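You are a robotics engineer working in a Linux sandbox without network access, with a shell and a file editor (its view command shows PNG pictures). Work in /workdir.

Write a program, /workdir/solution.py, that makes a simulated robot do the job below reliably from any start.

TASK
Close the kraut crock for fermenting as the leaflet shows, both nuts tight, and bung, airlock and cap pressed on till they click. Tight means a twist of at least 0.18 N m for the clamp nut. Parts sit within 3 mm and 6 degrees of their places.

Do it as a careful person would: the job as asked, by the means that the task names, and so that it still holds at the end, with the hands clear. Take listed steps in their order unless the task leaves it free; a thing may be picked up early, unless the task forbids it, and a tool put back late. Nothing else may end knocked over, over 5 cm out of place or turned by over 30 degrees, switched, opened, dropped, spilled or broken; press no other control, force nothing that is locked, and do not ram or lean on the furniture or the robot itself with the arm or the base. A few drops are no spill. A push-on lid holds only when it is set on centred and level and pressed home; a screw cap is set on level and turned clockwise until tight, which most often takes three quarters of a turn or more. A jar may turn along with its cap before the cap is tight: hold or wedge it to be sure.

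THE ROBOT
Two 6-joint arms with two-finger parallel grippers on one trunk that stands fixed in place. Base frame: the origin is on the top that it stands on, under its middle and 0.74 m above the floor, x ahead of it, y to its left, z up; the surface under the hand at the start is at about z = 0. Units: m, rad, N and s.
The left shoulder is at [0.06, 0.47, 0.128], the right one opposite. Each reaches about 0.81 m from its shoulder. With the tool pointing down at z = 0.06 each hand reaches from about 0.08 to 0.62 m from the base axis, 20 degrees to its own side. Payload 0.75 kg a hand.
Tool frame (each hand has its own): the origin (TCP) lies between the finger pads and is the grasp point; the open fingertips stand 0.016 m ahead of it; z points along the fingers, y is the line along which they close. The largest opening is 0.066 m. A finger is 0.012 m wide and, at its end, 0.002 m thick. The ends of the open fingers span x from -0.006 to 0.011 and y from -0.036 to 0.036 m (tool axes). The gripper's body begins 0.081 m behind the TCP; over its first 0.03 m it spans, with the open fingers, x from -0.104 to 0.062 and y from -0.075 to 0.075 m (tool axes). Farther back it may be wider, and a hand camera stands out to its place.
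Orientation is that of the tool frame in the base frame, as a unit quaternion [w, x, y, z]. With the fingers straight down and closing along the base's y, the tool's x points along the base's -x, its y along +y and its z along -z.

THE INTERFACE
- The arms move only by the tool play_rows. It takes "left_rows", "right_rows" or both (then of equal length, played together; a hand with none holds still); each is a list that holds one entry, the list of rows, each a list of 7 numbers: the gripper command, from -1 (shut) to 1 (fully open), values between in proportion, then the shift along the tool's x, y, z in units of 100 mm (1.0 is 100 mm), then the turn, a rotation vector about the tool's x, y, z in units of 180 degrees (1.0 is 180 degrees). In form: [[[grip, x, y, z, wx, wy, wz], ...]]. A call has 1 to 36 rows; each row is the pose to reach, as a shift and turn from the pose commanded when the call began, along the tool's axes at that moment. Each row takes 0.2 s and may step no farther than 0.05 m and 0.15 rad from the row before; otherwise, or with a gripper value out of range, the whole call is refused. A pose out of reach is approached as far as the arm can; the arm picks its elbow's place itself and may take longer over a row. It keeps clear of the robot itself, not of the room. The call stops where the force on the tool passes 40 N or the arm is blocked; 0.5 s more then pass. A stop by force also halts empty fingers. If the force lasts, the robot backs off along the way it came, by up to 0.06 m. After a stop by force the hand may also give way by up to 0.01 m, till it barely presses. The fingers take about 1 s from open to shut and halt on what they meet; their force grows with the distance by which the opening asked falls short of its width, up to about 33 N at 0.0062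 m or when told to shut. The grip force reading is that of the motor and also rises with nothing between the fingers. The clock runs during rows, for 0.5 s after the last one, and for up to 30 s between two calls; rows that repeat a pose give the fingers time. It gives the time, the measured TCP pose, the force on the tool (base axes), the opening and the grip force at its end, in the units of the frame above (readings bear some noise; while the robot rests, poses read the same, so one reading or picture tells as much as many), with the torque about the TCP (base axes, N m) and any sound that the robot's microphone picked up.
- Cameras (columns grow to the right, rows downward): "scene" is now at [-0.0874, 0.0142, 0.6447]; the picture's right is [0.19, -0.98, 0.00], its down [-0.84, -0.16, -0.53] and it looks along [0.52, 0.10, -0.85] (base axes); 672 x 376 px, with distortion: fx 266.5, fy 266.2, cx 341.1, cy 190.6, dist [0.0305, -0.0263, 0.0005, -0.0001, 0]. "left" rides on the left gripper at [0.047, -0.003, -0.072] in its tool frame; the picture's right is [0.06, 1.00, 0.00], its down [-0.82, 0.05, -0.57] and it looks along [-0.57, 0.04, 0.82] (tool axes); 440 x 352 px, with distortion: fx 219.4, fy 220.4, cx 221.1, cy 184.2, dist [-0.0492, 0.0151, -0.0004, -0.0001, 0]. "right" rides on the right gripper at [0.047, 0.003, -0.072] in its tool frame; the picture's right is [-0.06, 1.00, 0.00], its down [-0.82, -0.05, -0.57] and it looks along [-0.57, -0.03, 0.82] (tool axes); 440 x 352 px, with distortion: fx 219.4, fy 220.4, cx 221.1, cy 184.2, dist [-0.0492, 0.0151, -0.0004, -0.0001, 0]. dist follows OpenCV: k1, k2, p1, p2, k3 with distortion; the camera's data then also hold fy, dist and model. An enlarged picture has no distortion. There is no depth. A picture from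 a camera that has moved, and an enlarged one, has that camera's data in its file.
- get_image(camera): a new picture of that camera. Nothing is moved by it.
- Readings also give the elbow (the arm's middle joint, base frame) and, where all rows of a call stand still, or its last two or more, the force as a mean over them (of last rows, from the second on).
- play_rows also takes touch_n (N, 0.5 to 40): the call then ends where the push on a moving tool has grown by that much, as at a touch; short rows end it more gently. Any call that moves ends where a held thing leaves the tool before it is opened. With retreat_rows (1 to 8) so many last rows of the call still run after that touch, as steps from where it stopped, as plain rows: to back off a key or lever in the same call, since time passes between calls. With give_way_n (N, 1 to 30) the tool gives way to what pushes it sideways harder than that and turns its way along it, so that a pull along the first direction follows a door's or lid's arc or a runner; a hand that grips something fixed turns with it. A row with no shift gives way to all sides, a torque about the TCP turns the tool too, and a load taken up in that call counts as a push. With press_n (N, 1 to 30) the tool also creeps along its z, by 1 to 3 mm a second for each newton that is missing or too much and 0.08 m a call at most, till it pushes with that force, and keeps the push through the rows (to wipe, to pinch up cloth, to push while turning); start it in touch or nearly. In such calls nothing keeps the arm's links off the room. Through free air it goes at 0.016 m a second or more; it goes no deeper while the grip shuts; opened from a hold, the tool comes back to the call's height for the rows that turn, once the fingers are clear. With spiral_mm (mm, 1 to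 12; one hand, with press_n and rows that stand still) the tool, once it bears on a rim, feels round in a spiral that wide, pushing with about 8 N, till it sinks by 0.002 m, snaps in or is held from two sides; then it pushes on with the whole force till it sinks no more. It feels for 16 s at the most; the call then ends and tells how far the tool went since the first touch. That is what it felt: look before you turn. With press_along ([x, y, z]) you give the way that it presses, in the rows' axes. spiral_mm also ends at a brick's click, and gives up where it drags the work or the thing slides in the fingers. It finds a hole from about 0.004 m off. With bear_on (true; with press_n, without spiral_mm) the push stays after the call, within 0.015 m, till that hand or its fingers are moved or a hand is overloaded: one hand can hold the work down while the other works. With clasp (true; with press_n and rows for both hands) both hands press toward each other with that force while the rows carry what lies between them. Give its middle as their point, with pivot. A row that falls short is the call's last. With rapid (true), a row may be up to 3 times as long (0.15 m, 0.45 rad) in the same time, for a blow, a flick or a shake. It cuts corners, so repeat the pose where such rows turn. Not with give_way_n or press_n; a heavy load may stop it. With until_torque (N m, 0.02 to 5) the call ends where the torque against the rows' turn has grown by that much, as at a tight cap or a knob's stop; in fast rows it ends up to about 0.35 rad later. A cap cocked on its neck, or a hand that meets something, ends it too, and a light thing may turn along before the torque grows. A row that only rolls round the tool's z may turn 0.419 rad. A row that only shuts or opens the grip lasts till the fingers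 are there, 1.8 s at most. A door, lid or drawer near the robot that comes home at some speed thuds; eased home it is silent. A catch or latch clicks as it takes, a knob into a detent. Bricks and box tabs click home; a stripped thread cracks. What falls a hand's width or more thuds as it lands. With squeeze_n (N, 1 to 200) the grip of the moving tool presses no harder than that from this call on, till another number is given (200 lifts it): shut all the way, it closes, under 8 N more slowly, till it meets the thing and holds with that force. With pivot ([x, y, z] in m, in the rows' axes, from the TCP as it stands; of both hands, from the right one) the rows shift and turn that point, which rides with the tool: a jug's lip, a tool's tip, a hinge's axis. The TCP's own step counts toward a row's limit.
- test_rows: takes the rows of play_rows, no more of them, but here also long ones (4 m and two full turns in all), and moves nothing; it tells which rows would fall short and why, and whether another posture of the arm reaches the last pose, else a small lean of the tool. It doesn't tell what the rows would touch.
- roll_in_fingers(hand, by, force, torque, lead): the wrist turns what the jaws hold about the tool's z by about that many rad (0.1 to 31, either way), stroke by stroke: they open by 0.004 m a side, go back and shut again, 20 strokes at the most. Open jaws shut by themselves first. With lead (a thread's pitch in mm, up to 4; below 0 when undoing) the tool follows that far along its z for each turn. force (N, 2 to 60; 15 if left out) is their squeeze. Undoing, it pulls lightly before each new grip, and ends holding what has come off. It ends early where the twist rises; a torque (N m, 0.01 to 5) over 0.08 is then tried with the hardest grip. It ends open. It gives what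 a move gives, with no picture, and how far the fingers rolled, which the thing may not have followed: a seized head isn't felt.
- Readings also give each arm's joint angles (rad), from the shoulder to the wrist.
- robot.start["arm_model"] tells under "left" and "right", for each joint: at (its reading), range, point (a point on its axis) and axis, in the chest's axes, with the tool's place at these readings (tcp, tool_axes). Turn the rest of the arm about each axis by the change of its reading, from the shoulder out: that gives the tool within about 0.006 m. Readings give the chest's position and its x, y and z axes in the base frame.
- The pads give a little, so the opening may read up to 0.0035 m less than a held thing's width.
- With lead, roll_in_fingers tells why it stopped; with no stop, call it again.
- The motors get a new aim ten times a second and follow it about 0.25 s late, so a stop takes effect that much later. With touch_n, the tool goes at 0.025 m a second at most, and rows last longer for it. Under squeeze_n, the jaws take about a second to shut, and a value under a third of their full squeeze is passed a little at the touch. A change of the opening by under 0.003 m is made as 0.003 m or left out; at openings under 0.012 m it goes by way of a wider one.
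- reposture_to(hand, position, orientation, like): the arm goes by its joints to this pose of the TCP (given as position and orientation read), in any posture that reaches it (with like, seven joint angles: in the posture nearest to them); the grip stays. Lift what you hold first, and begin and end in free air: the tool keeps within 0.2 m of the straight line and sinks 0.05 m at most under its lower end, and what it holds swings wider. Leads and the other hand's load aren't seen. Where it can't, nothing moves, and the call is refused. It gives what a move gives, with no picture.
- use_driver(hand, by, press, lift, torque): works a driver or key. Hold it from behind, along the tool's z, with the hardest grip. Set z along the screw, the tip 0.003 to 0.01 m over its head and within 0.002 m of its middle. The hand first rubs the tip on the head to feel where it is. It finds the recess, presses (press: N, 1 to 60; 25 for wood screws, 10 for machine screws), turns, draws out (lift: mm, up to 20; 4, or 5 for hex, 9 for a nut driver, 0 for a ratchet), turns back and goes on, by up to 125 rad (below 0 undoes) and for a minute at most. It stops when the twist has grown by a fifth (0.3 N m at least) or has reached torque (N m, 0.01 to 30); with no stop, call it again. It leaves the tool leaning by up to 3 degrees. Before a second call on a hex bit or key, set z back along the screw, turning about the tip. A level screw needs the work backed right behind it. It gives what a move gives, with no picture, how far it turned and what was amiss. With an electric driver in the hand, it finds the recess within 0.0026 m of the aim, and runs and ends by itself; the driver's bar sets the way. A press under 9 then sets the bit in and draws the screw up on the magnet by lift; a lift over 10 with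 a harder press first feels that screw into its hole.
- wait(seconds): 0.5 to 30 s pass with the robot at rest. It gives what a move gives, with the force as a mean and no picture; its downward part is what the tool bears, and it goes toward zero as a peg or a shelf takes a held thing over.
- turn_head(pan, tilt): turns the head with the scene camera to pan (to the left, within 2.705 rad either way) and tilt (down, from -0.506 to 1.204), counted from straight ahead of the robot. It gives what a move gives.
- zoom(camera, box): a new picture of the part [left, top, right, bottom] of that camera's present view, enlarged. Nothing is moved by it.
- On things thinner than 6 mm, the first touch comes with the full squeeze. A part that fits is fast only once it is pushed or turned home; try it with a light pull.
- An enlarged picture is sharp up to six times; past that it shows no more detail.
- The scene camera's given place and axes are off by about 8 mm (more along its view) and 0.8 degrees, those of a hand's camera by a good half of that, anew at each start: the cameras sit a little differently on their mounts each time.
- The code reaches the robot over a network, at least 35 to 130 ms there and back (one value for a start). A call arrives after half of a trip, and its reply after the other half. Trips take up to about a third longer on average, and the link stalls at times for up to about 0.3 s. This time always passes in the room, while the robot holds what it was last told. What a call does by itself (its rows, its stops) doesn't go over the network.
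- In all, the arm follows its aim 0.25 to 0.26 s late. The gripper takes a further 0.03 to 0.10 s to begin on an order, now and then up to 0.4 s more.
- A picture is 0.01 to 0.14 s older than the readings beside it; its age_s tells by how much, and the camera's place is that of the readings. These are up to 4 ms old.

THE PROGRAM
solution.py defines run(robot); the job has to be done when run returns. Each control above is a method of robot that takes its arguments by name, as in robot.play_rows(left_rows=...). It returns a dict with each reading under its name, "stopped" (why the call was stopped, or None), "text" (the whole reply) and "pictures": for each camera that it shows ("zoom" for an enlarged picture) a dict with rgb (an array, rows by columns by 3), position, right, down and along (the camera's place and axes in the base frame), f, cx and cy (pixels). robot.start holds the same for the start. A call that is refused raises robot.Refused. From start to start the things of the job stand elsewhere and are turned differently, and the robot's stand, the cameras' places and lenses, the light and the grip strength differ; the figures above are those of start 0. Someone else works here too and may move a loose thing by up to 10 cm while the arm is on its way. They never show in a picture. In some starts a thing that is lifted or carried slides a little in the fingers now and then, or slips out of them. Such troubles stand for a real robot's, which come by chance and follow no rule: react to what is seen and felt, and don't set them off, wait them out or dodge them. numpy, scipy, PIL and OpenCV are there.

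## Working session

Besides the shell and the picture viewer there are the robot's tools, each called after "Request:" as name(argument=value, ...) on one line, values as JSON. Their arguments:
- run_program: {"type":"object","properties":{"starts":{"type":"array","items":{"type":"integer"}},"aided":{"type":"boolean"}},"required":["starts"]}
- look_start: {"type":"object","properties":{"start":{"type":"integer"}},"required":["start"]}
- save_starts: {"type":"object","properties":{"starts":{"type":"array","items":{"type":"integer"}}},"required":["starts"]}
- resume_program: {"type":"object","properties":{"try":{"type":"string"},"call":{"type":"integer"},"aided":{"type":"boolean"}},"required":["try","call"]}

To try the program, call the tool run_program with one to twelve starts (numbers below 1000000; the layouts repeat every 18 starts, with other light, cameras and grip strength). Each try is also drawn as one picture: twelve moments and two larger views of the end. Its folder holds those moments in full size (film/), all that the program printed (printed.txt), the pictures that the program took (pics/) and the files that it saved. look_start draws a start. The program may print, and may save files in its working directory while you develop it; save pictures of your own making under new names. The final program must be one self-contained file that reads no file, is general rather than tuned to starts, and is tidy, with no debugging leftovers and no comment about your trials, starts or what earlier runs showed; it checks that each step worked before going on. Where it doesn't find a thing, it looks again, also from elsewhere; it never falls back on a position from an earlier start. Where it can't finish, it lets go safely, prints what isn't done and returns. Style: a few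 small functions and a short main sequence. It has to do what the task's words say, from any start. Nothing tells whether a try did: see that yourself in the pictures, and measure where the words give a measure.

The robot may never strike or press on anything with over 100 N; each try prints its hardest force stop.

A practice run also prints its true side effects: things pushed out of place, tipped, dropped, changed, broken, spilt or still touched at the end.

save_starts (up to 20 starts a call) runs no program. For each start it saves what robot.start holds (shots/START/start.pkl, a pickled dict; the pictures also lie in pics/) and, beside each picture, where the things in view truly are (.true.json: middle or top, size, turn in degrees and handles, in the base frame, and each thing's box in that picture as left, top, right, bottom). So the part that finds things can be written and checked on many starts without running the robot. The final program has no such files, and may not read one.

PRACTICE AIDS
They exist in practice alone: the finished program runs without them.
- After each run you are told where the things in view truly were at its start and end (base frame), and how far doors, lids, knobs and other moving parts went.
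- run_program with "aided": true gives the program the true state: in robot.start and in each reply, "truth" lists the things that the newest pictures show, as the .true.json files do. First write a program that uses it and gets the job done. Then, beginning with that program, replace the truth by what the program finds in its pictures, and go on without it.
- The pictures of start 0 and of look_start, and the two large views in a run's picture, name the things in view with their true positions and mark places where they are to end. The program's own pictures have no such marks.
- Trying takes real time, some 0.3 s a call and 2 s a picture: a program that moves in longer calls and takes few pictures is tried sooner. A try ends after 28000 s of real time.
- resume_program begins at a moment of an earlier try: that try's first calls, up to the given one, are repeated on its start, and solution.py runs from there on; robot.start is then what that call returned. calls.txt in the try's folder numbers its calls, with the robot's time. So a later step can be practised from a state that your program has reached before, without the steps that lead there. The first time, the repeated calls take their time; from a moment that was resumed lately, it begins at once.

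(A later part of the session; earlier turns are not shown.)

```bash
cd /workdir && cat src/h_fitting.py src/i_nuts.py src/z_main.py
```

```text
# ---------------------------------------------------------------- fitting parts

HOME = (2.6, 2.5, 5)


@dataclass
class Seat:
    """A place on another part. What goes there may touch from entry mm above it, and is let go drop mm above it.

    It has gone in if it lies no more than leeway (mm) aside and short, and sits right if its misfit is within the limits.
    """
    on: Part
    offset: np.ndarray
    entry: float
    drop: float = -1.5
    limits: tuple = (2.6, 2.5, 4.5)
    leeway: tuple = (2.5, 3)

    @property
    def pose(self):
        return self.on.pose @ self.offset

    def target(self, bench, part):
        drop = max(self.drop, 0)
        return Target(twins(part.kind, self.pose @ up(drop * MM)), (self.entry - drop + 14) * MM, bench.head.viewpoint[:3, 3])


def drooping(picture, shape, pose, pads):
    """The pose, of those turned a little about the finger pads, that fits a picture best."""
    poses = [pads @ frame(turn=(x * DEG, y * DEG, 0)) @ inv(pads) @ pose
             for x in np.arange(-12, 13, 1.5) for y in (0, -3, 3, -6, 6)]
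    return poses[search(picture, [[(shape, pose)] for pose in poses], 4)[0]]


def sight(bench, arm, part, seat):
    """Fits a part and the crock to close-ups from the hand and the head at once, and trims the arm to agree.

    Gives the poses of the part and of its seat.
    """
    held, parts = part is arm.load, bench.assembly(but=part)
    middle = apply(arm.tool @ part.in_hand if held else part.pose, part.shape.middle)
    top = apply(bench.crock.pose, np.array([0, 0, 0.13]))
    part.sunk = part.kind == 'stone' and middle[2] < 0.115
    near = arm.masked(arm.close_up(middle, max(part.shape.radius, 0.06)))
    far = bench.head.close_up((middle + top) / 2, 0.09)
    far.hide_behind(fingers(FINGERS, arm.tool, arm.opening) + [(HAND, arm.tool)], 8)

    def shift(picture, bodies):
        return measure(picture, [bodies], frame(top), 0.008, spread([8, 8, 0.1], [0.01, 0.01, 2]))[0][0] @ inv(bodies[0][1])

    if held:
        measure_load(arm, near.with_hidden([p.body for p in parts]))
    pose = arm.tool @ part.in_hand if held else part.pose
    bench.move_crock(bench.crock_motion(far.with_hidden([(part.shape, pose)]), parts, 0.008, 15)[0])
    pose = pose if held else part.pose
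    if part.kind == 'lid':
        view = shift(near, [(part.shape, pose)]) @ inv(shift(far, [(part.shape, pose)]))
    else:
        view = shift(near.with_hidden([(part.shape, pose)]), [p.body for p in parts])
    if not held:
        pose = measure_one(near, part.shape, [view @ pose], 0.005, spread([3, 3, 1], 2))[0]
    basis = arm.tool @ frame(PAD) if held else frame(middle)
    if held and part.kind == 'seal':
        pose = view @ drooping(far.with_hidden([p.body for p in parts]), part.shape, inv(view) @ pose, inv(view) @ basis)

    def poses(x):
        """The view from the hand, the part in that view, and the poses of the crock's parts."""
        return [nudge_about(top, x[0]) @ view, basis @ nudge(x[1]) @ inv(basis) @ pose,
                *[nudge_about(top, x[2]) @ nudge_about(p.middle, y) @ p.pose for p, y in zip(parts, x[3:])]]

    def scene(x):
        view, pose, *others = poses(x.reshape(-1, 6))
        bodies = [(p.shape, pose) for p, pose in zip([part] + parts, [inv(view) @ pose] + others)]
        return [[(shape, view @ pose) for shape, pose in bodies], bodies]

    play = {'crock': spread(0.005, 0.004), 'grid': spread([1, 1, 0.5], 0.4), 'stone': spread([1, 1, 0.5], [0.4, 0.4, 1])}
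    sway = 0.3 if part.kind in ('bung', 'bell') else [2, 3, 3]
    sigma = [spread([2, 2, 0.7], [0.4, 0.4, 1]), spread([2, 0.5, 1], sway) if held else spread(3, 3),
             spread([2, 2, 0.01], [0.01, 0.01, 1]), *[play.get(p.kind, spread(0.5, 0.4)) for p in parts]]
    result = fit([near, far], scene, np.ravel(sigma), (5, 3, 2, 2))
    own = np.arange(len(result.matched)) % (len(parts) + 1) == 0
    if result.quality(~own) < 0.4:
        raise Trouble('the crock is not where it was')
    if result.quality(own) < (0.1 if held else 0.25):
        raise Trouble(f'the {part.kind} is not seen at the crock')
    view, pose, *others = poses(result.x.reshape(-1, 6))
    if held:
        part.in_hand = inv(arm.tool) @ pose
    arm.trim = inv(view) @ arm.trim
    bench.move_crock(others[0] @ inv(bench.crock.pose))
    return inv(view) @ pose, others[parts.index(seat.on)] @ seat.offset


def sits(bench, arm, part, seat, limits):
    """Looks at a part that has been let go, and tells whether its misfit is within limits."""
    arm.open(max(HANDLES[part.kind].opening, CLEAR_VIEW) * MM)
    part.pose, part.fitted = seat.pose, False
    try:
        part.pose, seated = sight(bench, arm, part, seat)
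    except Trouble:
        part.forget()
        raise
    part.fitted = all(np.less(misfit(part, part.pose, seated), limits))
    if part.fitted:
        part.stand_at(np.r_[part.middle[:2], apply(seated, part.shape.middle)[2]])
    return part.fitted


def sits_already(bench, part, seat):
    """If the part lies about its seat, looks at it from above."""
    if part.jammed or not all(np.less(misfit(part, part.pose, seat.pose), (6, 10, 12))):
        return False
    planner, target = Planner(bench, part), seat.target(bench, part)
    side, twin, grasp = cheapest(planner.costs(target), f'look at the {part.kind}')
    arm = bench.arms[side]
    approach(bench, arm, up(max(target.hover, 0.035)) @ target.poses[twin] @ planner.grasps[grasp], CLEAR_VIEW)
    return sits(bench, arm, part, seat, seat.limits)


def hover(bench, arm, seat, twin, height, within, clearance=3):
    """Brings the held part by sight to a clearance from which lowering centres it at a height (mm) over its seat."""
    part = arm.load
    for _ in range(3):
        pose, seated = sight(bench, arm, part, seat)
        goal = arm.swung(up(height * MM) @ seated @ twin @ inv(part.in_hand), clearance * MM)
        aside = norm((goal @ part.in_hand - pose)[:2, 3])
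        if misfit(part, part.in_hand, part.planned)[2] > 20 or arm.slack(arm.joints_for(goal)) < -0.16:
            raise Trouble(f'the {part.kind} has shifted too far in the fingers')
        arm.settle(goal, within, part.in_hand[:3, 3])
        if aside < 4 * within * MM:
            break
    return seated @ twin


def height_over(arm, seated):
    return (inv(seated) @ arm.tool @ arm.load.in_hand)[2, 3]


def enter(bench, part, seat):
    """Takes a part a little way into its seat. Gives the arm, the part's turn on the seat and its seated pose."""
    target, depth = seat.target(bench, part), max(seat.drop, seat.entry - 6, 0)
    arm, part.at_crock = fetch(bench, part, target), True
    twin = twins(part.kind, np.eye(4))[carry(bench, arm, target)]
    for _ in range(4):
        hover(bench, arm, seat, twin, seat.entry + 5, 2.5)
        seated = hover(bench, arm, seat, twin, seat.entry, 0.4)
        arm.lower(height_over(arm, seated) - depth * MM)
        pose, seated = sight(bench, arm, part, seat)
        if all(np.less(misfit(part, pose, seated @ up(depth * MM)), (*seat.leeway, 5))):
            return arm, twin, seated @ twin
        arm.line(up(0.012) @ arm.tool)
    raise Trouble(f'the {part.kind} does not go in')


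def set_in(bench, part, seat):
    """Sets a part on its seat, unless it sits there. The cup, which would topple, is pushed home before it is let go."""
    if sits_already(bench, part, seat):
        return
    arm, twin, seated = enter(bench, part, seat)
    if part.kind == 'cup':
        press_home(bench, arm, seated @ inv(part.in_hand), part.in_hand[:3, 3])
    else:
        let_down(bench, arm, seat, twin, seated)
    let_go(arm)
    if not sits(bench, arm, part, seat, seat.limits):
        raise Trouble(f'the {part.kind} does not sit right')


def let_down(bench, arm, seat, twin, seated):
    """Lowers the held part the rest of the way. The lid's holes run on the studs; other parts are lined up anew."""
    part, drop = arm.load, max(seat.drop, 0)
    if height_over(arm, seated) > (drop + 8) * MM:
        loose = part.kind != 'lid'
        arm.line(up((drop + 11 * loose) * MM) @ seated @ inv(part.in_hand), step=0.004, free=loose)
        if loose:
            seated = hover(bench, arm, seat, twin, drop + 1, 0.5, 8)
    arm.lower(height_over(arm, seated) - seat.drop * MM)


def press_home(bench, arm, goal, point):
    """Presses ever harder until there is a click. If that is the last sound, all that lies beneath is home too."""
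    with contextlib.suppress(Trouble):
        for force in (0, 6, 12, 18, 26):
            arm.press(goal, force, point)
            if force >= 12 and bench.clicked():
                break
    if bench.sounds[-1:] == ['snap']:
        del bench.sounds[:-1]
    arm.relax()


def press_top(bench, part, seat, opening):
    """Presses on a part's top with the fingertips, opened by some mm."""
    leans = np.arange(-40, 41, 5) * DEG
    tips = np.c_[3.2 - 5 * np.tanh(np.sin(leans) / 0.05), leans * 0, leans * 0 + 16] * MM
    tools = up(2 * part.shape.middle[2]) @ ROUND[:, None] @ spin('y', np.pi - leans) @ frame(-tips)
    target, terrain = Target(seat.pose[None], 0.02, bench.head.viewpoint[:3, 3]), Terrain(bench.bodies([part]))
    costs = np.array([target.costs(arm, seat.pose @ tools, terrain, Handle((), opening, opening)) for arm in bench.arms])
    side, turn, lean = cheapest(costs, f'press on the {part.kind}')
    arm, tool, tip = bench.arms[side], tools[turn, lean], tips[lean]
    approach(bench, arm, up(0.03) @ seat.pose @ tool, CLEAR_VIEW)
    if sits(bench, arm, part, seat, seat.limits):
        arm.open(opening * MM)
        arm.line(up(0.016) @ seat.pose @ tool)
        arm.settle(up(0.012) @ seat.pose @ tool, 0.8, tip)
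        press_home(bench, arm, seat.pose @ tool, tip)
        arm.line(up(0.035) @ seat.pose @ tool)
    if not sits(bench, arm, part, seat, HOME if bench.clicked() else seat.limits):
        raise Trouble(f'the {part.kind} does not sit right')


def press_on(bench, part, seat, opening):
    """Sets a part on its seat and presses it on till it clicks."""
    set_in(bench, part, seat)
    for _ in range(3):
        if not bench.clicked():
            press_top(bench, part, seat, opening)
    if not bench.clicked():
        part.fitted, part.jammed = False, True
        raise Trouble(f'the {part.kind} did not click')
    bench.sounds.clear()


# ---------------------------------------------------------------- the nuts

TURN = 2 * np.pi
FREE_TURNS, ALL_TURNS, NUT_SEATED = 5.9, 6.35, 134.7
TIGHT, WRIST_DRAG = 0.18, 0.05
NUT_GRIP = up(0.0105)


def reach_nut(bench, nut, seat, wanted):
    """Takes a hand over the nut. Gives it and the tool poses (nut's frame) of its best clockwise stroke, up to a length."""
    nut.pose = seat.pose @ up(nut.pose[2, 3] - seat.pose[2, 3])
    terrain, leans = Terrain(bench.bodies([nut])), np.arange(-45, 46, 5) * DEG
    pads = PAD * np.where(leans[:, None] == 0, (0, 1, 1), 1)
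    tools = ROUND[::-1, None] @ NUT_GRIP @ spin('y', np.pi - leans) @ frame(-pads)
    costs = np.array([reach_costs(arm, nut.pose @ tools, terrain, HANDLES['nut'], 0.02) for arm in bench.arms])
    windows = (np.arange(36)[:, None] + np.arange(wanted // 10 + 1)) % 36
    extra = np.minimum(costs - 3 * leans ** 2, 9)[:, windows]
    lengths = (extra < max(1.2, extra[:, :, :4].max(2).min() + 0.3)).cumprod(2).sum(2)
    if extra[:, :, :4].max(2).min() > 8:
        raise Trouble('no room to turn the nut')
    merits = (lengths - 1) * np.exp(-abs(leans) / 0.35 - 0.3 * extra[:, :, :4].mean(2))
    side, first, lean = np.unravel_index(merits.argmax(), merits.shape)
    arm, stroke = bench.arms[side], tools[windows[first, :lengths[side, first, lean]], lean]
    note('stroke', arm.side, len(stroke), 180 - tilt(stroke[0]) / DEG)
    approach(bench, arm, up(0.02) @ nut.pose @ stroke[0], HANDLES['nut'].opening)
    return arm, stroke


def upright(tool):
    return tilt(tool) > np.pi - 0.06


def sweep(arm, axis, angle, rise=0.0, **options):
    """Turns the hand about an upright axis; an upright hand only rolls. Gives the torque that the wrist then feels."""
    shares = np.linspace(0, 1, int(abs(angle) / 0.17) + 2)
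    path = arm.joints_for(axis @ up(shares * rise) @ spin('z', shares * angle) @ inv(axis) @ arm.tool)
    if upright(arm.tool):
        path = arm.q + np.outer(shares, -angle * np.eye(6)[5])
    done = arm.follow(arm.between([*path, path[-1], path[-1]], 1.1), free=False, **options)
    return -arm.forward(arm.q)[:3, 2] @ arm.reply[arm.side + '_moment'] if done else np.inf


def find_nut(bench, arm, nut, seat):
    """Measures how high the nut stands over its seat at the foot of the stud (mm)."""
    pose, seated = sight(bench, arm, nut, seat)
    aside, above, turned = misfit(nut, pose, seated)
    if aside > 2.5 or turned > 10:
        if above > -1.5 and nut.pose[2, 3] > seated[2, 3] - 1.5 * MM:
            nut.pose, nut.fitted, nut.turns = pose, False, 0
            raise Trouble('the nut is not on its stud')
        above = (nut.pose[2, 3] - seated[2, 3]) / MM
    nut.pose = seated @ up(above * MM)
    return nut.pose[2, 3] / MM - NUT_SEATED


def turn_nut(arm, nut, stroke, angles, **options):
    """Grips the nut, turns it clockwise by one angle after another, and lets go. Gives the torques felt."""
    start = nut.pose @ stroke[0]
    arm.settle(start, 0.6, (inv(stroke[0]) @ NUT_GRIP)[:3, 3])
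    arm.close(200)
    if not holds(arm, nut):
        raise Trouble('missed the nut')
    torques = [sweep(arm, nut.pose, -angle, -angle / TURN * MM, **options) for angle in angles]
    turn = inv(nut.pose) @ arm.tool @ inv(start) @ nut.pose
    angle = (0.3 - np.arctan2(turn[1, 0], turn[0, 0])) % TURN - 0.3
    probe(arm, nut, torques, angle, start)
    nut.turns += max(angle, 0.1) / TURN
    arm.relax()
    arm.open(HANDLES['nut'].opening * MM)
    arm.line(up(0.004 if upright(start) else 0.01) @ arm.tool)
    if np.isinf(torques).any():
        arm.anchor(arm.aim)
    sweep(arm, nut.pose, angle)
    return torques


def run_down(bench, nut, seat):
    """Sets a nut on its stud and turns it down until it is just clear of the lid, which so stays level."""
    if not nut.fitted:
        set_in(bench, nut, seat)
    arm, stroke = reach_nut(bench, nut, seat, 310)
    for _ in range(90):
        left = max(FREE_TURNS - nut.turns, find_nut(bench, arm, nut, seat) - 2.2)
        if left < 0.03 or nut.turns > 10:
            break
        turn_nut(arm, nut, stroke, [min(left * TURN, (len(stroke) - 1) * 10 * DEG)], until_torque=0.3)
    arm.line(up(0.02) @ arm.tool)
    if left > 0.5:
        nut.turns = 3
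        raise Trouble('the nut does not go down')


def tighten(bench, nut, seat):
    """Gives a nut short twists, more than its thread can take, until it has held out against three of them."""
    arm, stroke = reach_nut(bench, nut, seat, 30)
    held_out = 0
    for _ in range(30):
        find_nut(bench, arm, nut, seat)
        held_out += np.mean(turn_nut(arm, nut, stroke, [8 * DEG] * 2)) > WRIST_DRAG - TIGHT * stroke[0, 2, 2]
        if held_out >= 3 and nut.turns > ALL_TURNS:
            break
    arm.line(up(0.02) @ arm.tool)
    if held_out < 3:
        raise Trouble('the nut does not get tight')


# ---------------------------------------------------------------- the job

# Tool positions (y toward the arm's side) with yaw, lean and the lean's azimuth, from the arm's own azimuth.
LOOKOUTS = [((0.28, 0.28, 0.25), 0.0, 0.1, 0.0), ((0.22, 0.12, 0.25), -1.0, 0.15, -0.8),
            ((0.38, 0.12, 0.25), 1.1, 0.3, 0.3), ((0.47, 0.03, 0.27), 0.0, 0.65, 0.0),
            ((0.30, 0.10, 0.24), 2.4, 0.45, 1.2), ((0.36, 0.16, 0.22), -2.3, 0.45, -1.3)]
FAR_LOOKOUTS = [((0.48, 0.30, 0.22), 1.2, 0.1, 0.0), ((0.45, 0.16, 0.25), 0.0, 0.3, 0.0)]
TRIES = 12


def lookouts(arm, places=LOOKOUTS):
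    for position, yaw, lean, toward in places:
        position = np.multiply(position, (1, arm.sign, 1))
        azimuth = np.arctan2(*(position - arm.shoulder)[1::-1])
        yield arm.joints_for(pointing(position, azimuth - arm.sign * yaw, lean, azimuth - arm.sign * toward))


def parking(arm):
    return arm.inverse(pointing(arm.shoulder + (0.24, 0, 0.12)))


def get_ready(robot):
    """Finds the things from the head, and calibrates both arms against them."""
    sounds = []
    arms = [Arm(robot, side, sounds) for side in ('left', 'right')]
    for arm in arms:
        arm.play([parking(arm)])
        arm.anchor(arm.aim)
        arm.calibrate_mount()
    bench = Bench(Head(robot), arms)
    bench.take_stock()
    for arm in arms:
        for q in lookouts(arm):
            arm.play([q, q])
            arm.calibrate_joints(arm.overview()[0], [part.body for part in bench.known(bench.named('leaflet'))])
            if len(arm.sightings) > 2:
                bench.spot(arm, bench.parts)
        arm.play([parking(arm)])
    return bench


def look_about(bench, part):
    """Searches the table for a part with the hands' cameras."""
    for arm in bench.arms:
        for q in lookouts(arm, LOOKOUTS + FAR_LOOKOUTS):
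            if part.pose is None:
                with contextlib.suppress(Trouble):
                    travel(bench, arm, q)
                bench.spot(arm, [part])
        park(bench, [arm])
    if part.pose is None:
        part.not_at = ()
        raise Trouble(f'the {part.kind} is not to be found')


def survey(bench, part, seat):
    """With the hands empty and out of the way, looks the table over, and searches for the part if need be."""
    clear_hands(bench)
    if bench.crock.pose is None:
        look_about(bench, bench.crock)
    bench.follow_crock()
    bench.refresh()
    if part.pose is None and part.at_crock:
        bench.find_on_crock(part, seat.pose)
    if part.pose is None:
        look_about(bench, part)


def attempt(bench, step, *details):
    """Carries a step out, starting afresh after trouble."""
    for _ in range(TRIES):
        try:
            return step(bench, *details)
        except Exception as trouble:
            print(f'trying again: {trouble}')
            for arm in bench.arms:
                arm.troubled = abs(arm.q - parking(arm)).max() > 0.1
    raise Trouble('too many tries')


def fit_part(bench, how, part, seat, *details):
    survey(bench, part, seat)
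    how(bench, part, seat, *details)


def leaflet_steps(bench):
    """The steps in the leaflet's order: name, how it is done, part, seat and further details."""
    crock, grid, stone, other_stone, seal, lid, nut, other_nut, bung, cup, bell, cap = bench.named(
        'crock', 'grid', 'stone', 'seal', 'lid', 'nut', 'bung', 'cup', 'bell', 'cap')
    half, other_half = (Seat(crock, up(0.0784) @ spin('z', turn), 42, limits=(2.7, 2.5, 5)) for turn in (0, np.pi))
    stud, other_stud = (Seat(crock, frame((x * MM, 0, 0.1405)), 8.2, 0, (2, 2, 8)) for x in (STUD, -STUD))
    proud = (2.6, 7, 8)
    return [('set the grid in', set_in, grid, Seat(crock, up(0.0746), 45.5)),
            ('set the first stone in', set_in, stone, half),
            ('set the second stone in', set_in, other_stone, other_half),
            ('check the first stone', set_in, stone, half),
            ('check the second stone', set_in, other_stone, other_half),
            ('lay the seal on', set_in, seal, Seat(crock, up(0.115), 5, 2.8, (2.2, 1.6, 1.6), (1.1, 3.7))),
            ('set the lid on', set_in, lid, Seat(crock, up(0.1233), 25.4, -0.5, (2.4, 1.5, 2))),
            ('run the first nut down', run_down, nut, stud),
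            ('run the second nut down', run_down, other_nut, other_stud),
            ('tighten the second nut', tighten, other_nut, other_stud),
            ('tighten the first nut', tighten, nut, stud),
            ('check the second nut', tighten, other_nut, other_stud),
            ('press the bung in', press_on, bung, Seat(lid, up(0.0145), 11, 4, (5, 7, 12)), 16),
            ('press the airlock in', press_on, cup, Seat(bung, up(0.006), 17, 0, proud), 28.5),
            ('set the bell in', set_in, bell, Seat(cup, up(0.025), 34, 26, (2.8, 2.5, 6))),
            ('press the cap on', press_on, cap, Seat(cup, up(0.052), 7, 4, proud, (2.5, 1.5)), 0)]


def run(robot):
    try:
        bench = get_ready(robot)
    except (Trouble, robot.Refused) as trouble:
        print(f'nothing is done: {trouble}')
        return
    steps = leaflet_steps(bench)
    with contextlib.suppress(Trouble):
        while steps:
            attempt(bench, fit_part, *steps[0][1:])
            steps.pop(0)
    with contextlib.suppress(Trouble):
        attempt(bench, clear_hands)
    print('not done: ' + ', '.join(step[0] for step in steps) if steps else 'the crock is closed')
```

```bash
cd /workdir && cat src/d_parts.py; cat dev/x_dev.py dev/x_t.py
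```

```text
# ---------------------------------------------------------------- the parts and where they are

# Colour against the table's: log red/green, log blue/green, log brightness; then the tolerance of each.
COLOURS = {
    'crock': (0.47, -0.47, -0.80, 0.20, 0.22, 0.35), 'holder': (0.44, -0.55, -0.50, 0.12, 0.15, 0.35),
    'lid': (0.35, -0.52, -0.05, 0.12, 0.16, 0.35), 'grid': (0.13, -0.12, 0.45, 0.09, 0.09, 0.32),
    'stone': (0.14, -0.14, -0.10, 0.09, 0.09, 0.50), 'seal': (0.95, -0.45, -0.55, 0.40, 0.22, 0.60),
    'nut': (-0.42, 0.42, -0.45, 0.27, 0.25, 0.60), 'bung': (0.13, -0.07, -0.95, 0.16, 0.16, 0.50),
    'cup': (0.05, -0.075, 0.27, 0.05, 0.05, 0.25), 'bell': (1.30, -0.15, -0.65, 0.40, 0.20, 0.55),
    'cap': (0.33, -1.50, -0.25, 0.22, 0.60, 0.50),
}
TABLE = (0, 0, -0.2, 0.07, 0.07, 0.45)
CELL = 0.003
AREA = np.dstack(np.meshgrid(np.arange(-0.1, 0.7, CELL), np.arange(-0.58, 0.7, CELL), indexing='ij'))
OPEN_TABLE = (norm(AREA) > 0.075) & ((AREA[..., 0] > 0.08) | (abs(AREA[..., 1]) < 0.36))
LYING = {'cup': 16.5, 'bell': 10.75, 'nut': 13.95, 'bung': 13.3}


@dataclass(eq=False)
class Part:
    """Its pose is None while it is held or not found. In the hand, it was gripped as planned and lies as in_hand."""
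    kind: str
    pose: np.ndarray = None
    in_hand: np.ndarray = None
    planned: np.ndarray = None
    not_at: tuple = ()
    at_crock: bool = False
    sunk: bool = False
    jammed: bool = False
    fitted: bool = False
    misses: int = 0
    turns: float = 0

    @property
    def shape(self):
        return SUNK_STONE if self.sunk else SHAPES[self.kind]

    @property
    def least_quality(self):
        """The fit from which it counts as seen; the clear cup shows few edges."""
        return 0.42 if self.kind == 'cup' else 0.53

    def forget(self):
        self.not_at, self.pose, self.sunk, self.fitted = (*self.not_at, self.middle), None, False, False

    @property
    def body(self):
        return self.shape, self.pose

    @property
    def middle(self):
        return apply(self.pose, self.shape.middle)

    def stand_at(self, middle):
        self.pose = frame(middle, (0, 0, np.arctan2(self.pose[1, 0], self.pose[0, 0]))) @ frame(-self.shape.middle)

    def rests(self, position, step=5):
        """The ways in which it can lie on the table with its middle over a position, in groups."""
        middle = self.shape.middle
        turns = spin('z', np.arange(0, 180 if self.kind in ('crock', 'lid') else 360, step) * DEG)
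        ways = [(np.eye(4)[None] if self.kind not in ('crock', 'holder', 'lid', 'stone') else turns, middle[2])]
        if self.kind in LYING:
            ways.append((turns[::2] @ spin('y', np.pi / 2), LYING[self.kind] * MM))
        return [frame((*position[:2], height)) @ turned @ frame(-middle) for turned, height in ways]


def askew(pose):
    """A pose, and the same tipped over a little in many ways."""
    return [pose @ frame(turn=(x * DEG, y * DEG, 0)) for x, y in itertools.product((0, -5, 5, -11, 11, -18, 18), repeat=2)]


def best_turn(picture, bodies, widest):
    """The turn about the first body's axis at which lugs, ears and nuts fit best; the round middle is left out."""
    shape, axis = bodies[0]
    turns = axis @ spin('z', np.arange(-widest, widest + 1, 3) * DEG) @ inv(axis)
    return turns[search(picture.with_hidden([(DRUM, axis @ up(2 * shape.middle[2]))]),
                        [[(shape, turn @ pose) for shape, pose in bodies] for turn in turns], 6)[0]]


def locate(picture, part, groups, reach, sigma):
    """The best fit of a part from groups of poses, and its quality. What lies on its side is tried end for end."""
    tried = [measure_one(picture, part.shape, poses, reach, sigma) for poses in groups]
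    pose = max(tried, key=lambda found: found[1])[0]
    if 1 < tilt(pose) < 2.1:
        waist = np.array([0, 0, 0.0384]) if part.kind == 'cup' else part.shape.middle
        swapped = pose @ frame(waist) @ spin('y', np.pi) @ frame(-waist)
        tried.append(measure_one(picture, part.shape, [swapped], reach, sigma))
    elif part.kind in ('crock', 'lid'):
        tried.append(measure_one(picture, part.shape, [best_turn(picture, [(part.shape, pose)], 90) @ pose], 0.004, sigma))
    return max(tried, key=lambda found: found[1])


def tints(picture):
    """Each pixel's colour against that of the table round it, as in COLOURS."""
    r, g, b = np.log(cv2.GaussianBlur(picture.rgb.astype(np.float32), (0, 0), 0.8) + 10).transpose(2, 0, 1)
    colour = np.dstack([r - g, b - g, (r + g + b) / 3])
    ground = picture.on_level(np.dstack(np.meshgrid(*map(np.arange, picture.size))), 0)
    bare = (norm((ground[..., :2] - (0.25, 0.05)) / (0.35, 0.55)) < 1) & (picture.screen > 8)
    if not bare.any():
        return colour * np.nan
    usual = np.median(colour[bare], 0)
    table = (abs(colour - usual) < (0.06, 0.06, 0.4)).all(2).astype(np.float32)[..., None]
    near = cv2.blur(np.dstack([(colour - usual) * table, table]), (91, 91))
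    return colour - usual - near[..., :3] / (near[..., 3:] + 0.02)


def has_colour(picture, part, pose):
    """Whether the part's colour shows where it would be in a pose."""
    shown = picture.depths([(part.shape, pose)]) < np.minimum(picture.screen + 0.004, 8)
    colour = np.array(COLOURS[part.kind])
    alike = (abs(tints(picture)[shown] - colour[:3]) < colour[3:] * (1.3, 1.3, 3)).all(1)
    return alike.sum() > 0.4 * len(alike) + 30


def from_above(pictures, colour, height):
    """Map over AREA of where the pictures show a colour, and of where they see at all."""
    points = np.dstack([AREA, AREA[..., 0] * 0 + height])
    alike, seen = np.zeros((2, *AREA.shape[:2]), np.float32)
    for picture in pictures:
        if picture.tints is None:
            picture.tints = tints(picture)
        uv = picture.pixels(np.eye(4), points)[0]
        shown = (sample(picture.screen, uv) > 8) & ((uv > 0) & (uv < picture.size)).all(2)
        alike += shown * sample((abs(picture.tints - colour[:3]) < colour[3:]).all(2).astype(np.float32), uv)
        seen += shown
    return alike / np.maximum(seen, 1), seen > 0


def sightings(part, pictures):
    """Places where a patch of the part's colour and size lies on the table, the likeliest first."""
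    shape = part.shape
    alike, seen = from_above(pictures, COLOURS[part.kind], shape.middle[2])
    other = np.maximum(alike, seen - from_above(pictures, TABLE, shape.middle[2])[0])
    span = int(shape.radius * 1.5 / CELL) + 5
    r = np.hypot(*np.mgrid[-span:span + 1, -span:span + 1]) * CELL / (shape.radius + CELL)
    ring = (r > 1.15) & (r <= r[0, span])
    score = np.minimum(cv2.filter2D(alike, -1, (r < 1) * (1 - 0.3 * r * r)) * CELL ** 2 / shape.area, 1.2)
    score *= np.maximum(0, 1 - 1.3 * cv2.filter2D(other, -1, ring / ring.sum())) ** 2 * OPEN_TABLE
    for _ in range(3):
        if score.max() < 0.12:
            return
        distance = norm(AREA - AREA[np.unravel_index(score.argmax(), score.shape)])
        score[distance < max(shape.radius, 0.03)] = 0
        yield np.r_[np.average(AREA[distance < shape.radius], 0, alike[distance < shape.radius] + 1e-6), shape.middle[2]]


class Bench:
    """All that is known about the things on the table."""

    def __init__(self, head, arms):
        self.head, self.arms, self.sounds = head, arms, arms[0].sounds
        kinds = 'leaflet crock holder lid grid seal stone stone cap bell nut nut bung cup'
        self.parts = [Part(kind) for kind in kinds.split()]
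        self.crock = self.named('crock')[0]
        self.fixtures = [(POST, np.eye(4))] + [(ARM_BASE, frame(arm.shoulder * (1, 1, 0))) for arm in arms]

    def named(self, *kinds):
        return [part for kind in kinds for part in self.parts if part.kind == kind]

    def known(self, but=()):
        return [part for part in self.parts if part.pose is not None and part not in but]

    def bodies(self, but=()):
        return self.fixtures + [part.body for part in self.known(but)]

    def assembly(self, but=None):
        """The crock and the parts that show on it."""
        hidden = [but] + self.named('grid', 'stone') * self.named('lid')[0].fitted
        return [self.crock] + [part for part in self.parts if part.fitted and part not in hidden]

    def loose(self):
        return [part for part in self.parts if not part.fitted and part.kind in HANDLES]

    def clicked(self):
        """Whether more push fits were heard going home than coming loose."""
        return self.sounds.count('snap') > self.sounds.count('pop')

    def move_crock(self, motion):
        for part in self.known(self.named('leaflet')):
            if part.middle[2] > 0.06:
                part.pose = motion @ part.pose

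    def find_leaflet(self, doubt):
        """The leaflet stands somewhere at the back, facing the robot; doubt is that of the table's height in mm."""
        picture, leaflet = self.head.whole(), self.named('leaflet')[0]
        picture.hide_behind(self.bodies([leaflet]), 2)
        groups = [[frame((x, y, 0), (0, 0, yaw * DEG)) for y in (0, -0.15, 0.15) for yaw in range(-105, -74, 3)]
                  for x in (0.58, 0.65, 0.72)]
        pose, quality = locate(picture, leaflet, groups, 0.1, spread([60, 60, doubt], [doubt / 8, doubt / 8, 5]))
        if quality > 0.5:
            leaflet.pose = pose

    def identify(self, part, camera, position, doubt):
        """Looks closely at a position, and takes the part's pose from there if its outline fits."""
        picture = camera.close_up(position, part.shape.radius + 0.015)
        if camera in self.arms:
            camera.masked(picture)
        picture.hide_behind(self.bodies([part]), 2)
        sigma = spread([30, 30, doubt], [doubt / 8, doubt / 8, 6])
        pose, quality = locate(picture, part, part.rests(position), 0.012 + part.shape.radius / 4, sigma)
        uv = picture.pixels(pose, part.shape.cloud)[0]
        if quality > part.least_quality and ((uv > 0) & (uv < picture.size)).all(1).mean() > 0.7:
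            part.pose, part.at_crock = pose, False
            return True
        return False

    def spot(self, camera, parts, doubt=2.0, pictures=None):
        """Looks for those of the parts that have no pose."""
        missing = [part for part in parts if part.pose is None and part.kind in COLOURS]
        if missing:
            pictures = pictures or camera.overview()
            for picture in pictures:
                picture.hide_behind(self.bodies())
        for part in missing:
            places = [place for place in sightings(part, pictures)
                      if camera is not self.head or all(norm(place - wrong) > 0.02 for wrong in part.not_at)]
            if any(self.identify(part, camera, place, doubt) for place in places):
                for picture in pictures:
                    picture.hide_behind([part.body])

    def crock_motion(self, picture, parts, reach, widest):
        """How the crock has slid and turned (by up to some degrees) in a picture, and the fit's quality."""
        def slid(motion, reach):
            poses, quality = measure(picture, [[(part.shape, motion @ part.pose) for part in parts]],
                                     motion @ self.crock.pose @ up(0.13), reach,
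                                     spread([reach / MM, reach / MM, 0.05], [0.005, 0.005, 3]))
            return poses[0] @ inv(self.crock.pose), quality

        motion, quality = slid(np.eye(4), reach)
        turn = best_turn(picture, [(part.shape, motion @ part.pose) for part in parts], widest) if widest else np.eye(4)
        return (motion, quality) if turn[0, 0] > 0.9999 else max((motion, quality), slid(turn @ motion, 0.006), key=lambda f: f[1])

    def follow_crock(self):
        """Measures the crock, with all that is on it, from the head; searches round about if it has moved."""
        for reach in (0.012, 0.11, 0.012):
            picture = self.head.close_up(apply(self.crock.pose, np.array([0, 0, 0.1])), 0.09 + reach)
            motion, quality = self.crock_motion(picture, self.assembly(), reach, 90)
            if quality > 0.5 or reach > 0.1:
                self.move_crock(motion)
            if quality > 0.5 and reach < 0.1:
                return
        raise Trouble('the crock is not to be seen')

    def find_on_crock(self, part, place):
        """Looks from the head for a part at or near its place on the crock."""
        picture = self.head.close_up(place[:3, 3], 0.09)
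        picture.hide_behind([other.body for other in self.assembly(but=part)], 1)
        pose, quality = locate(picture, part, [[place], askew(place @ up(0.004))], 0.012, spread([8, 8, 1], [2, 2, 5]))
        if quality > {'stone': 0.6}.get(part.kind, 0.4) and (part.kind == 'cup' or has_colour(picture, part, pose)):
            part.pose = pose

    def refresh(self):
        """Forgets loose parts where the head sees bare table, and looks for all that are missing."""
        pictures = self.head.overview()
        bare = from_above(pictures, TABLE, 0.005)[0]
        for part in self.loose():
            if part.pose is not None and part.middle[2] < 0.06:
                i, j = np.rint((apply(part.pose, part.shape.cloud)[:, :2] - AREA[0, 0]) / CELL).astype(int).T
                if bare[i.clip(0, len(bare) - 1), j.clip(0, bare.shape[1] - 1)].mean() > 0.8:
                    part.pose = None
        self.spot(self.head, self.loose(), pictures=pictures)

    def level(self):
        """Corrects the head camera's height and tilt so that the large things stand upright on z = 0."""
        rows = [np.eye(3, 4) / (0.015, 0.014, 0.014, 1)]
        for part in self.known(self.named('leaflet')):
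            rows.append(np.r_[1, part.middle[:2], part.pose[2, 3]] * part.shape.radius / 0.06 / MM)
            rows.append(np.c_[np.eye(2, 3, 1), -part.pose[:2, 2]] * part.shape.radius / 0.1 / (0.4 * DEG))
        height, along_x, along_y = least_squares(lambda p: np.vstack(rows) @ np.r_[p, -1], np.zeros(3), loss='soft_l1').x
        correction = frame((0, 0, -height), (-along_y, along_x, 0))
        self.head.correction = correction @ self.head.correction
        for part in self.known():
            eye, middle = self.head.viewpoint[:3, 3], apply(correction, part.middle)
            part.stand_at(eye + (middle - eye) * (part.shape.middle[2] - eye[2]) / (middle[2] - eye[2]))

    def take_stock(self):
        """Levels the head camera by the large things, then looks for the rest."""
        large = self.named('crock', 'holder', 'lid', 'grid')
        self.find_leaflet(12)
        self.spot(self.head, large, doubt=12)
        self.level()
        for part in large:
            if part.pose is not None:
                self.identify(part, self.head, part.middle, 6)
        self.level()
        self.find_leaflet(3)
        self.spot(self.head, self.parts)
import pickle,time,os,traceback,builtins
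LOG=[]; CALLS=[0]; MOVES=[]; OUT=open('notes.txt','w')
np.set_printoptions(suppress=True,precision=1,linewidth=200)
T0=time.time()
def note(*a): builtins.print(f'[{CALLS[0]}]',*[round(x,2) if isinstance(x,float) else x for x in a],flush=True,file=OUT)
def print(*a):
    import sys
    note('PRINT',*a); e=sys.exc_info()[1]
    if e is not None and not isinstance(e,Trouble): note('EXC',traceback.format_exc()[-700:])
TRUTH=[None]
class Counted:
    def __init__(s,r): s.r=r; s.start=r.start; s.Refused=r.Refused
    def __getattr__(s,n):
        f=getattr(s.r,n)
        def g(**k):
            CALLS[0]+=1; r=f(**k)
            if 'truth' in r: TRUTH[0]=r['truth']
            if n=='test_rows' and 'every row is in' not in r['text']: note('TEST',r['text'][:200])
            if n not in('zoom','test_rows','get_image'):
                MOVES.append(dict(call=CALLS[0],name=n,opt={a:b for a,b in k.items() if 'rows' not in a},reply={a:b for a,b in r.items() if a!='pictures'}))
                for l in r['text'].split('\n'):
                    if any(w in l.lower() for w in('sound','click','thud','crack','heard')): note('SOUND',l[:150])
                if r.get('stopped'): note('STOP',r['stopped'][:110].replace('; the commanded pose is now the measured one',''))
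            return r
        return g
def wrap(cls,name,after):
    f=getattr(cls,name)
    def g(*a,**k):
        r=f(*a,**k); after(r,*a,**k); return r
    setattr(cls,name,g)
def hook(name,after):
    f=globals()[name]
    def g(*a,**k):
        r=f(*a,**k); after(r,*a,**k); return r
    globals()[name]=g
def _played(r,a,path,**k): MOVES[-1].update(side=a.side,aim=path[-1].copy(),q=a.q.copy(),tool=a.tool,sag=a.sag.copy(),rows=len(path),ok=r)
wrap(Arm,'play',_played)
_fit=fit; LAST=[None]; KEEP=[False]
def kind_of(shape): return ([k for k,v in SHAPES.items() if v is shape]+['stone'])[0]
def fit(pictures,scene,*a,**k):
    r=_fit(pictures,scene,*a,**k); LAST[0]=(pictures,scene,r); return r
def pack(p): return dict(jpg=cv2.imencode('.jpg',p.rgb,[cv2.IMWRITE_JPEG_QUALITY,97,cv2.IMWRITE_JPEG_SAMPLING_FACTOR,cv2.IMWRITE_JPEG_SAMPLING_FACTOR_444])[1],f=p.f,centre=p.centre,pose=p.pose,png=cv2.imencode('.png',(p.screen*2000).astype(np.uint16))[1])
def keep(tag):
    pictures,scene,r=LAST[0]; n=0
    for p,b in zip(pictures,scene(r.x)):
        LOG.append(dict(call=CALLS[0],tag=tag,kinds=[kind_of(s) for s,_ in b],poses=[T for _,T in b],q=r.quality(slice(n,n+len(b))),pic=pack(p),truth=TRUTH[0])); n+=len(b)
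def _measured(r,picture,scenes,basis,reach,sigma):
    import inspect
    if 'sight' not in [f.function for f in inspect.stack(0)[1:5]]:
        LOG.append(dict(call=CALLS[0],tag='m',kinds=[kind_of(s) for s,_ in scenes[0]],poses=r[0],q=r[1],pic=pack(picture),truth=TRUTH[0]))
hook('measure',_measured)
def true_rel(bench,part,pose):
    if not TRUTH[0]: return ''
    c=[t for t in TRUTH[0] if t['name']=='kraut crock']; m=apply(pose,part.shape.middle)
    p=sorted([t for t in TRUTH[0] if t['name'].endswith(part.kind)],key=lambda t:norm(t['centre']-m))
    if not c or not p: return ''
    C=frame((*c[0]['centre'][:2],0),(0,0,c[0]['yaw']*DEG))
    if C[:2,0]@bench.crock.pose[:2,0]<0: C=C@spin('z',np.pi)
    return 'true',apply(inv(C),np.array(p[0]['centre']))*1e3,p[0]['tilt']
_sight=sight
def sight(bench,arm,part,seat):
    try: pose,seated=_sight(bench,arm,part,seat)
    except Trouble: r=LAST[0][2]; note(' sight failed',part.kind,(r.matched).round(),(r.expected).round()); raise
    finally: keep('sight'); qs=[round(float(l['q']),2) for l in LOG[-2:]]; r=LAST[0][2]; n=len(r.matched)//2; qs+=['own %.2f/%.2f'%(r.quality([0]),r.quality([n]))]
    rel=inv(bench.crock.pose)@pose
    note(' sight',part.kind,arm.side[0],*qs,apply(rel,part.shape.middle)*1e3,*true_rel(bench,part,pose),'mis',np.array(misfit(part,pose,seated)),'trim',(apply(arm.trim,pose[:3,3])-pose[:3,3])*1e3)
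    return pose,seated
def probe(arm,nut,torque,angle,start):
    r=arm.reply; s=arm.side; g=apply(inv(start),apply(nut.pose,NUT_GRIP[:3,3]))
    note('h %.1f turn %.0f T %s'%(nut.pose[2,3]*1e3,angle/DEG,','.join('%.2f'%t for t in torque)),'dev',(apply(arm.tool,g)-apply(start,g))*1e3,'M',r[s+'_moment'],'w',r[s+'_grip_width'],'lag6 %.0f'%((arm.aim-arm.q)[5]*1e3),truth(arm,'nut',nut.middle) if AIDED[0] else '')
def _pressed(r,a,goal,force,point): note('  press',force,(apply(a.tool,point)-apply(goal,point))*1e3,'Fz',a.reply[a.side+'_force'][2])
wrap(Arm,'press',_pressed)
hook('pick',lambda r,bench,part,move:note('picked',part.kind,move.arm.side,'cost %.1f lean %.0f'%(move.cost,180-tilt(move.arm.tool)/DEG),'w %.1f'%(move.arm.opening*1e3),twist(move.grasp@part.in_hand)/spread(1,1)))
def save(bench,start,tag):
    st=dict(start={k:v for k,v in start.items()},calls=CALLS[0],parts=[p.__dict__ for p in bench.parts],head=(bench.head.correction,bench.head.lens.pose,bench.head.lens.f,bench.head.lens.centre,bench.head.lens.size),
        arms=[{k:(bench.parts.index(v) if k=='load' and v else v) for k,v in a.__dict__.items() if k not in('robot','lens','reply')} for a in bench.arms])
    pickle.dump(st,open(f'state_{tag}.pkl','wb')); note('== saved',tag,'%.0f s'%(time.time()-T0),'cpu %.0f'%time.process_time())
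    pickle.dump(dict(log=LOG,moves=MOVES),open('log.pkl','wb'))
def load(robot,path):
    st=pickle.load(open(path,'rb')); robot.start=st['start']; CALLS[0]=st['calls']
    so=[]; arms=[Arm(robot,s,so) for s in('left','right')]; head=Head.__new__(Head); head.robot=robot; head.lens=Picture.__new__(Picture)
    head.correction,head.lens.pose,head.lens.f,head.lens.centre,head.lens.size=st['head']
    b=Bench(head,arms)
    for p,d in zip(b.parts,st['parts']): p.__dict__.update(d); p.not_at=p.not_at if isinstance(p.not_at,tuple) else ()
    for a,d in zip(arms,st['arms']):
        a.__dict__.update({k:v for k,v in d.items() if k not in('low','high','sounds')})
        if a.load is not None: a.load=b.parts[a.load]
    return b
def dev_run(robot,job,state=None):
    robot=Counted(robot); AIDED[0]='truth' in robot.start; bench=None
    try:
        if state: bench=load(robot,state)
        else: bench=get_ready(robot); save(bench,robot.start,'ready')
        KEEP[0]=True
        job(bench,lambda tag:save(bench,robot.start,tag))
    except Exception as e:
        note('EXC',traceback.format_exc()[-900:] if not isinstance(e,Trouble) else (e,[f.name for f in traceback.extract_tb(e.__traceback__)][2:]))
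        builtins.print('EXC',repr(e)[:100])
        if bench: save(bench,robot.start,'exc')
    pickle.dump(dict(log=LOG,moves=MOVES),open('log.pkl','wb'))
def truth(arm,name,near):
    t=arm.robot.zoom(camera=arm.side,box=[0,0,440,352]).get('truth',[])
    return [([round(c*1e3) for c in x['centre']],round(x['yaw']),x['tilt']) for x in t if name in x['name'] and norm(np.array(x['centre'][:2])-near[:2])<.04]
AIDED=[False]
TAGS='grid stone1 stone2 chk1 chk2 seal lid run1 run2 tight2 tight1 again2 bung cup bell cap'.split()
def job(bench,save):
    for tag,step in list(zip(TAGS,leaflet_steps(bench)))[TAGS.index(FROM):TAGS.index(TO)+1]:
        attempt(bench,fit_part,*step[1:]); save(tag)
    attempt(bench,clear_hands)
FROM,TO='grid','cap'
def run(robot): dev_run(robot,job)
```

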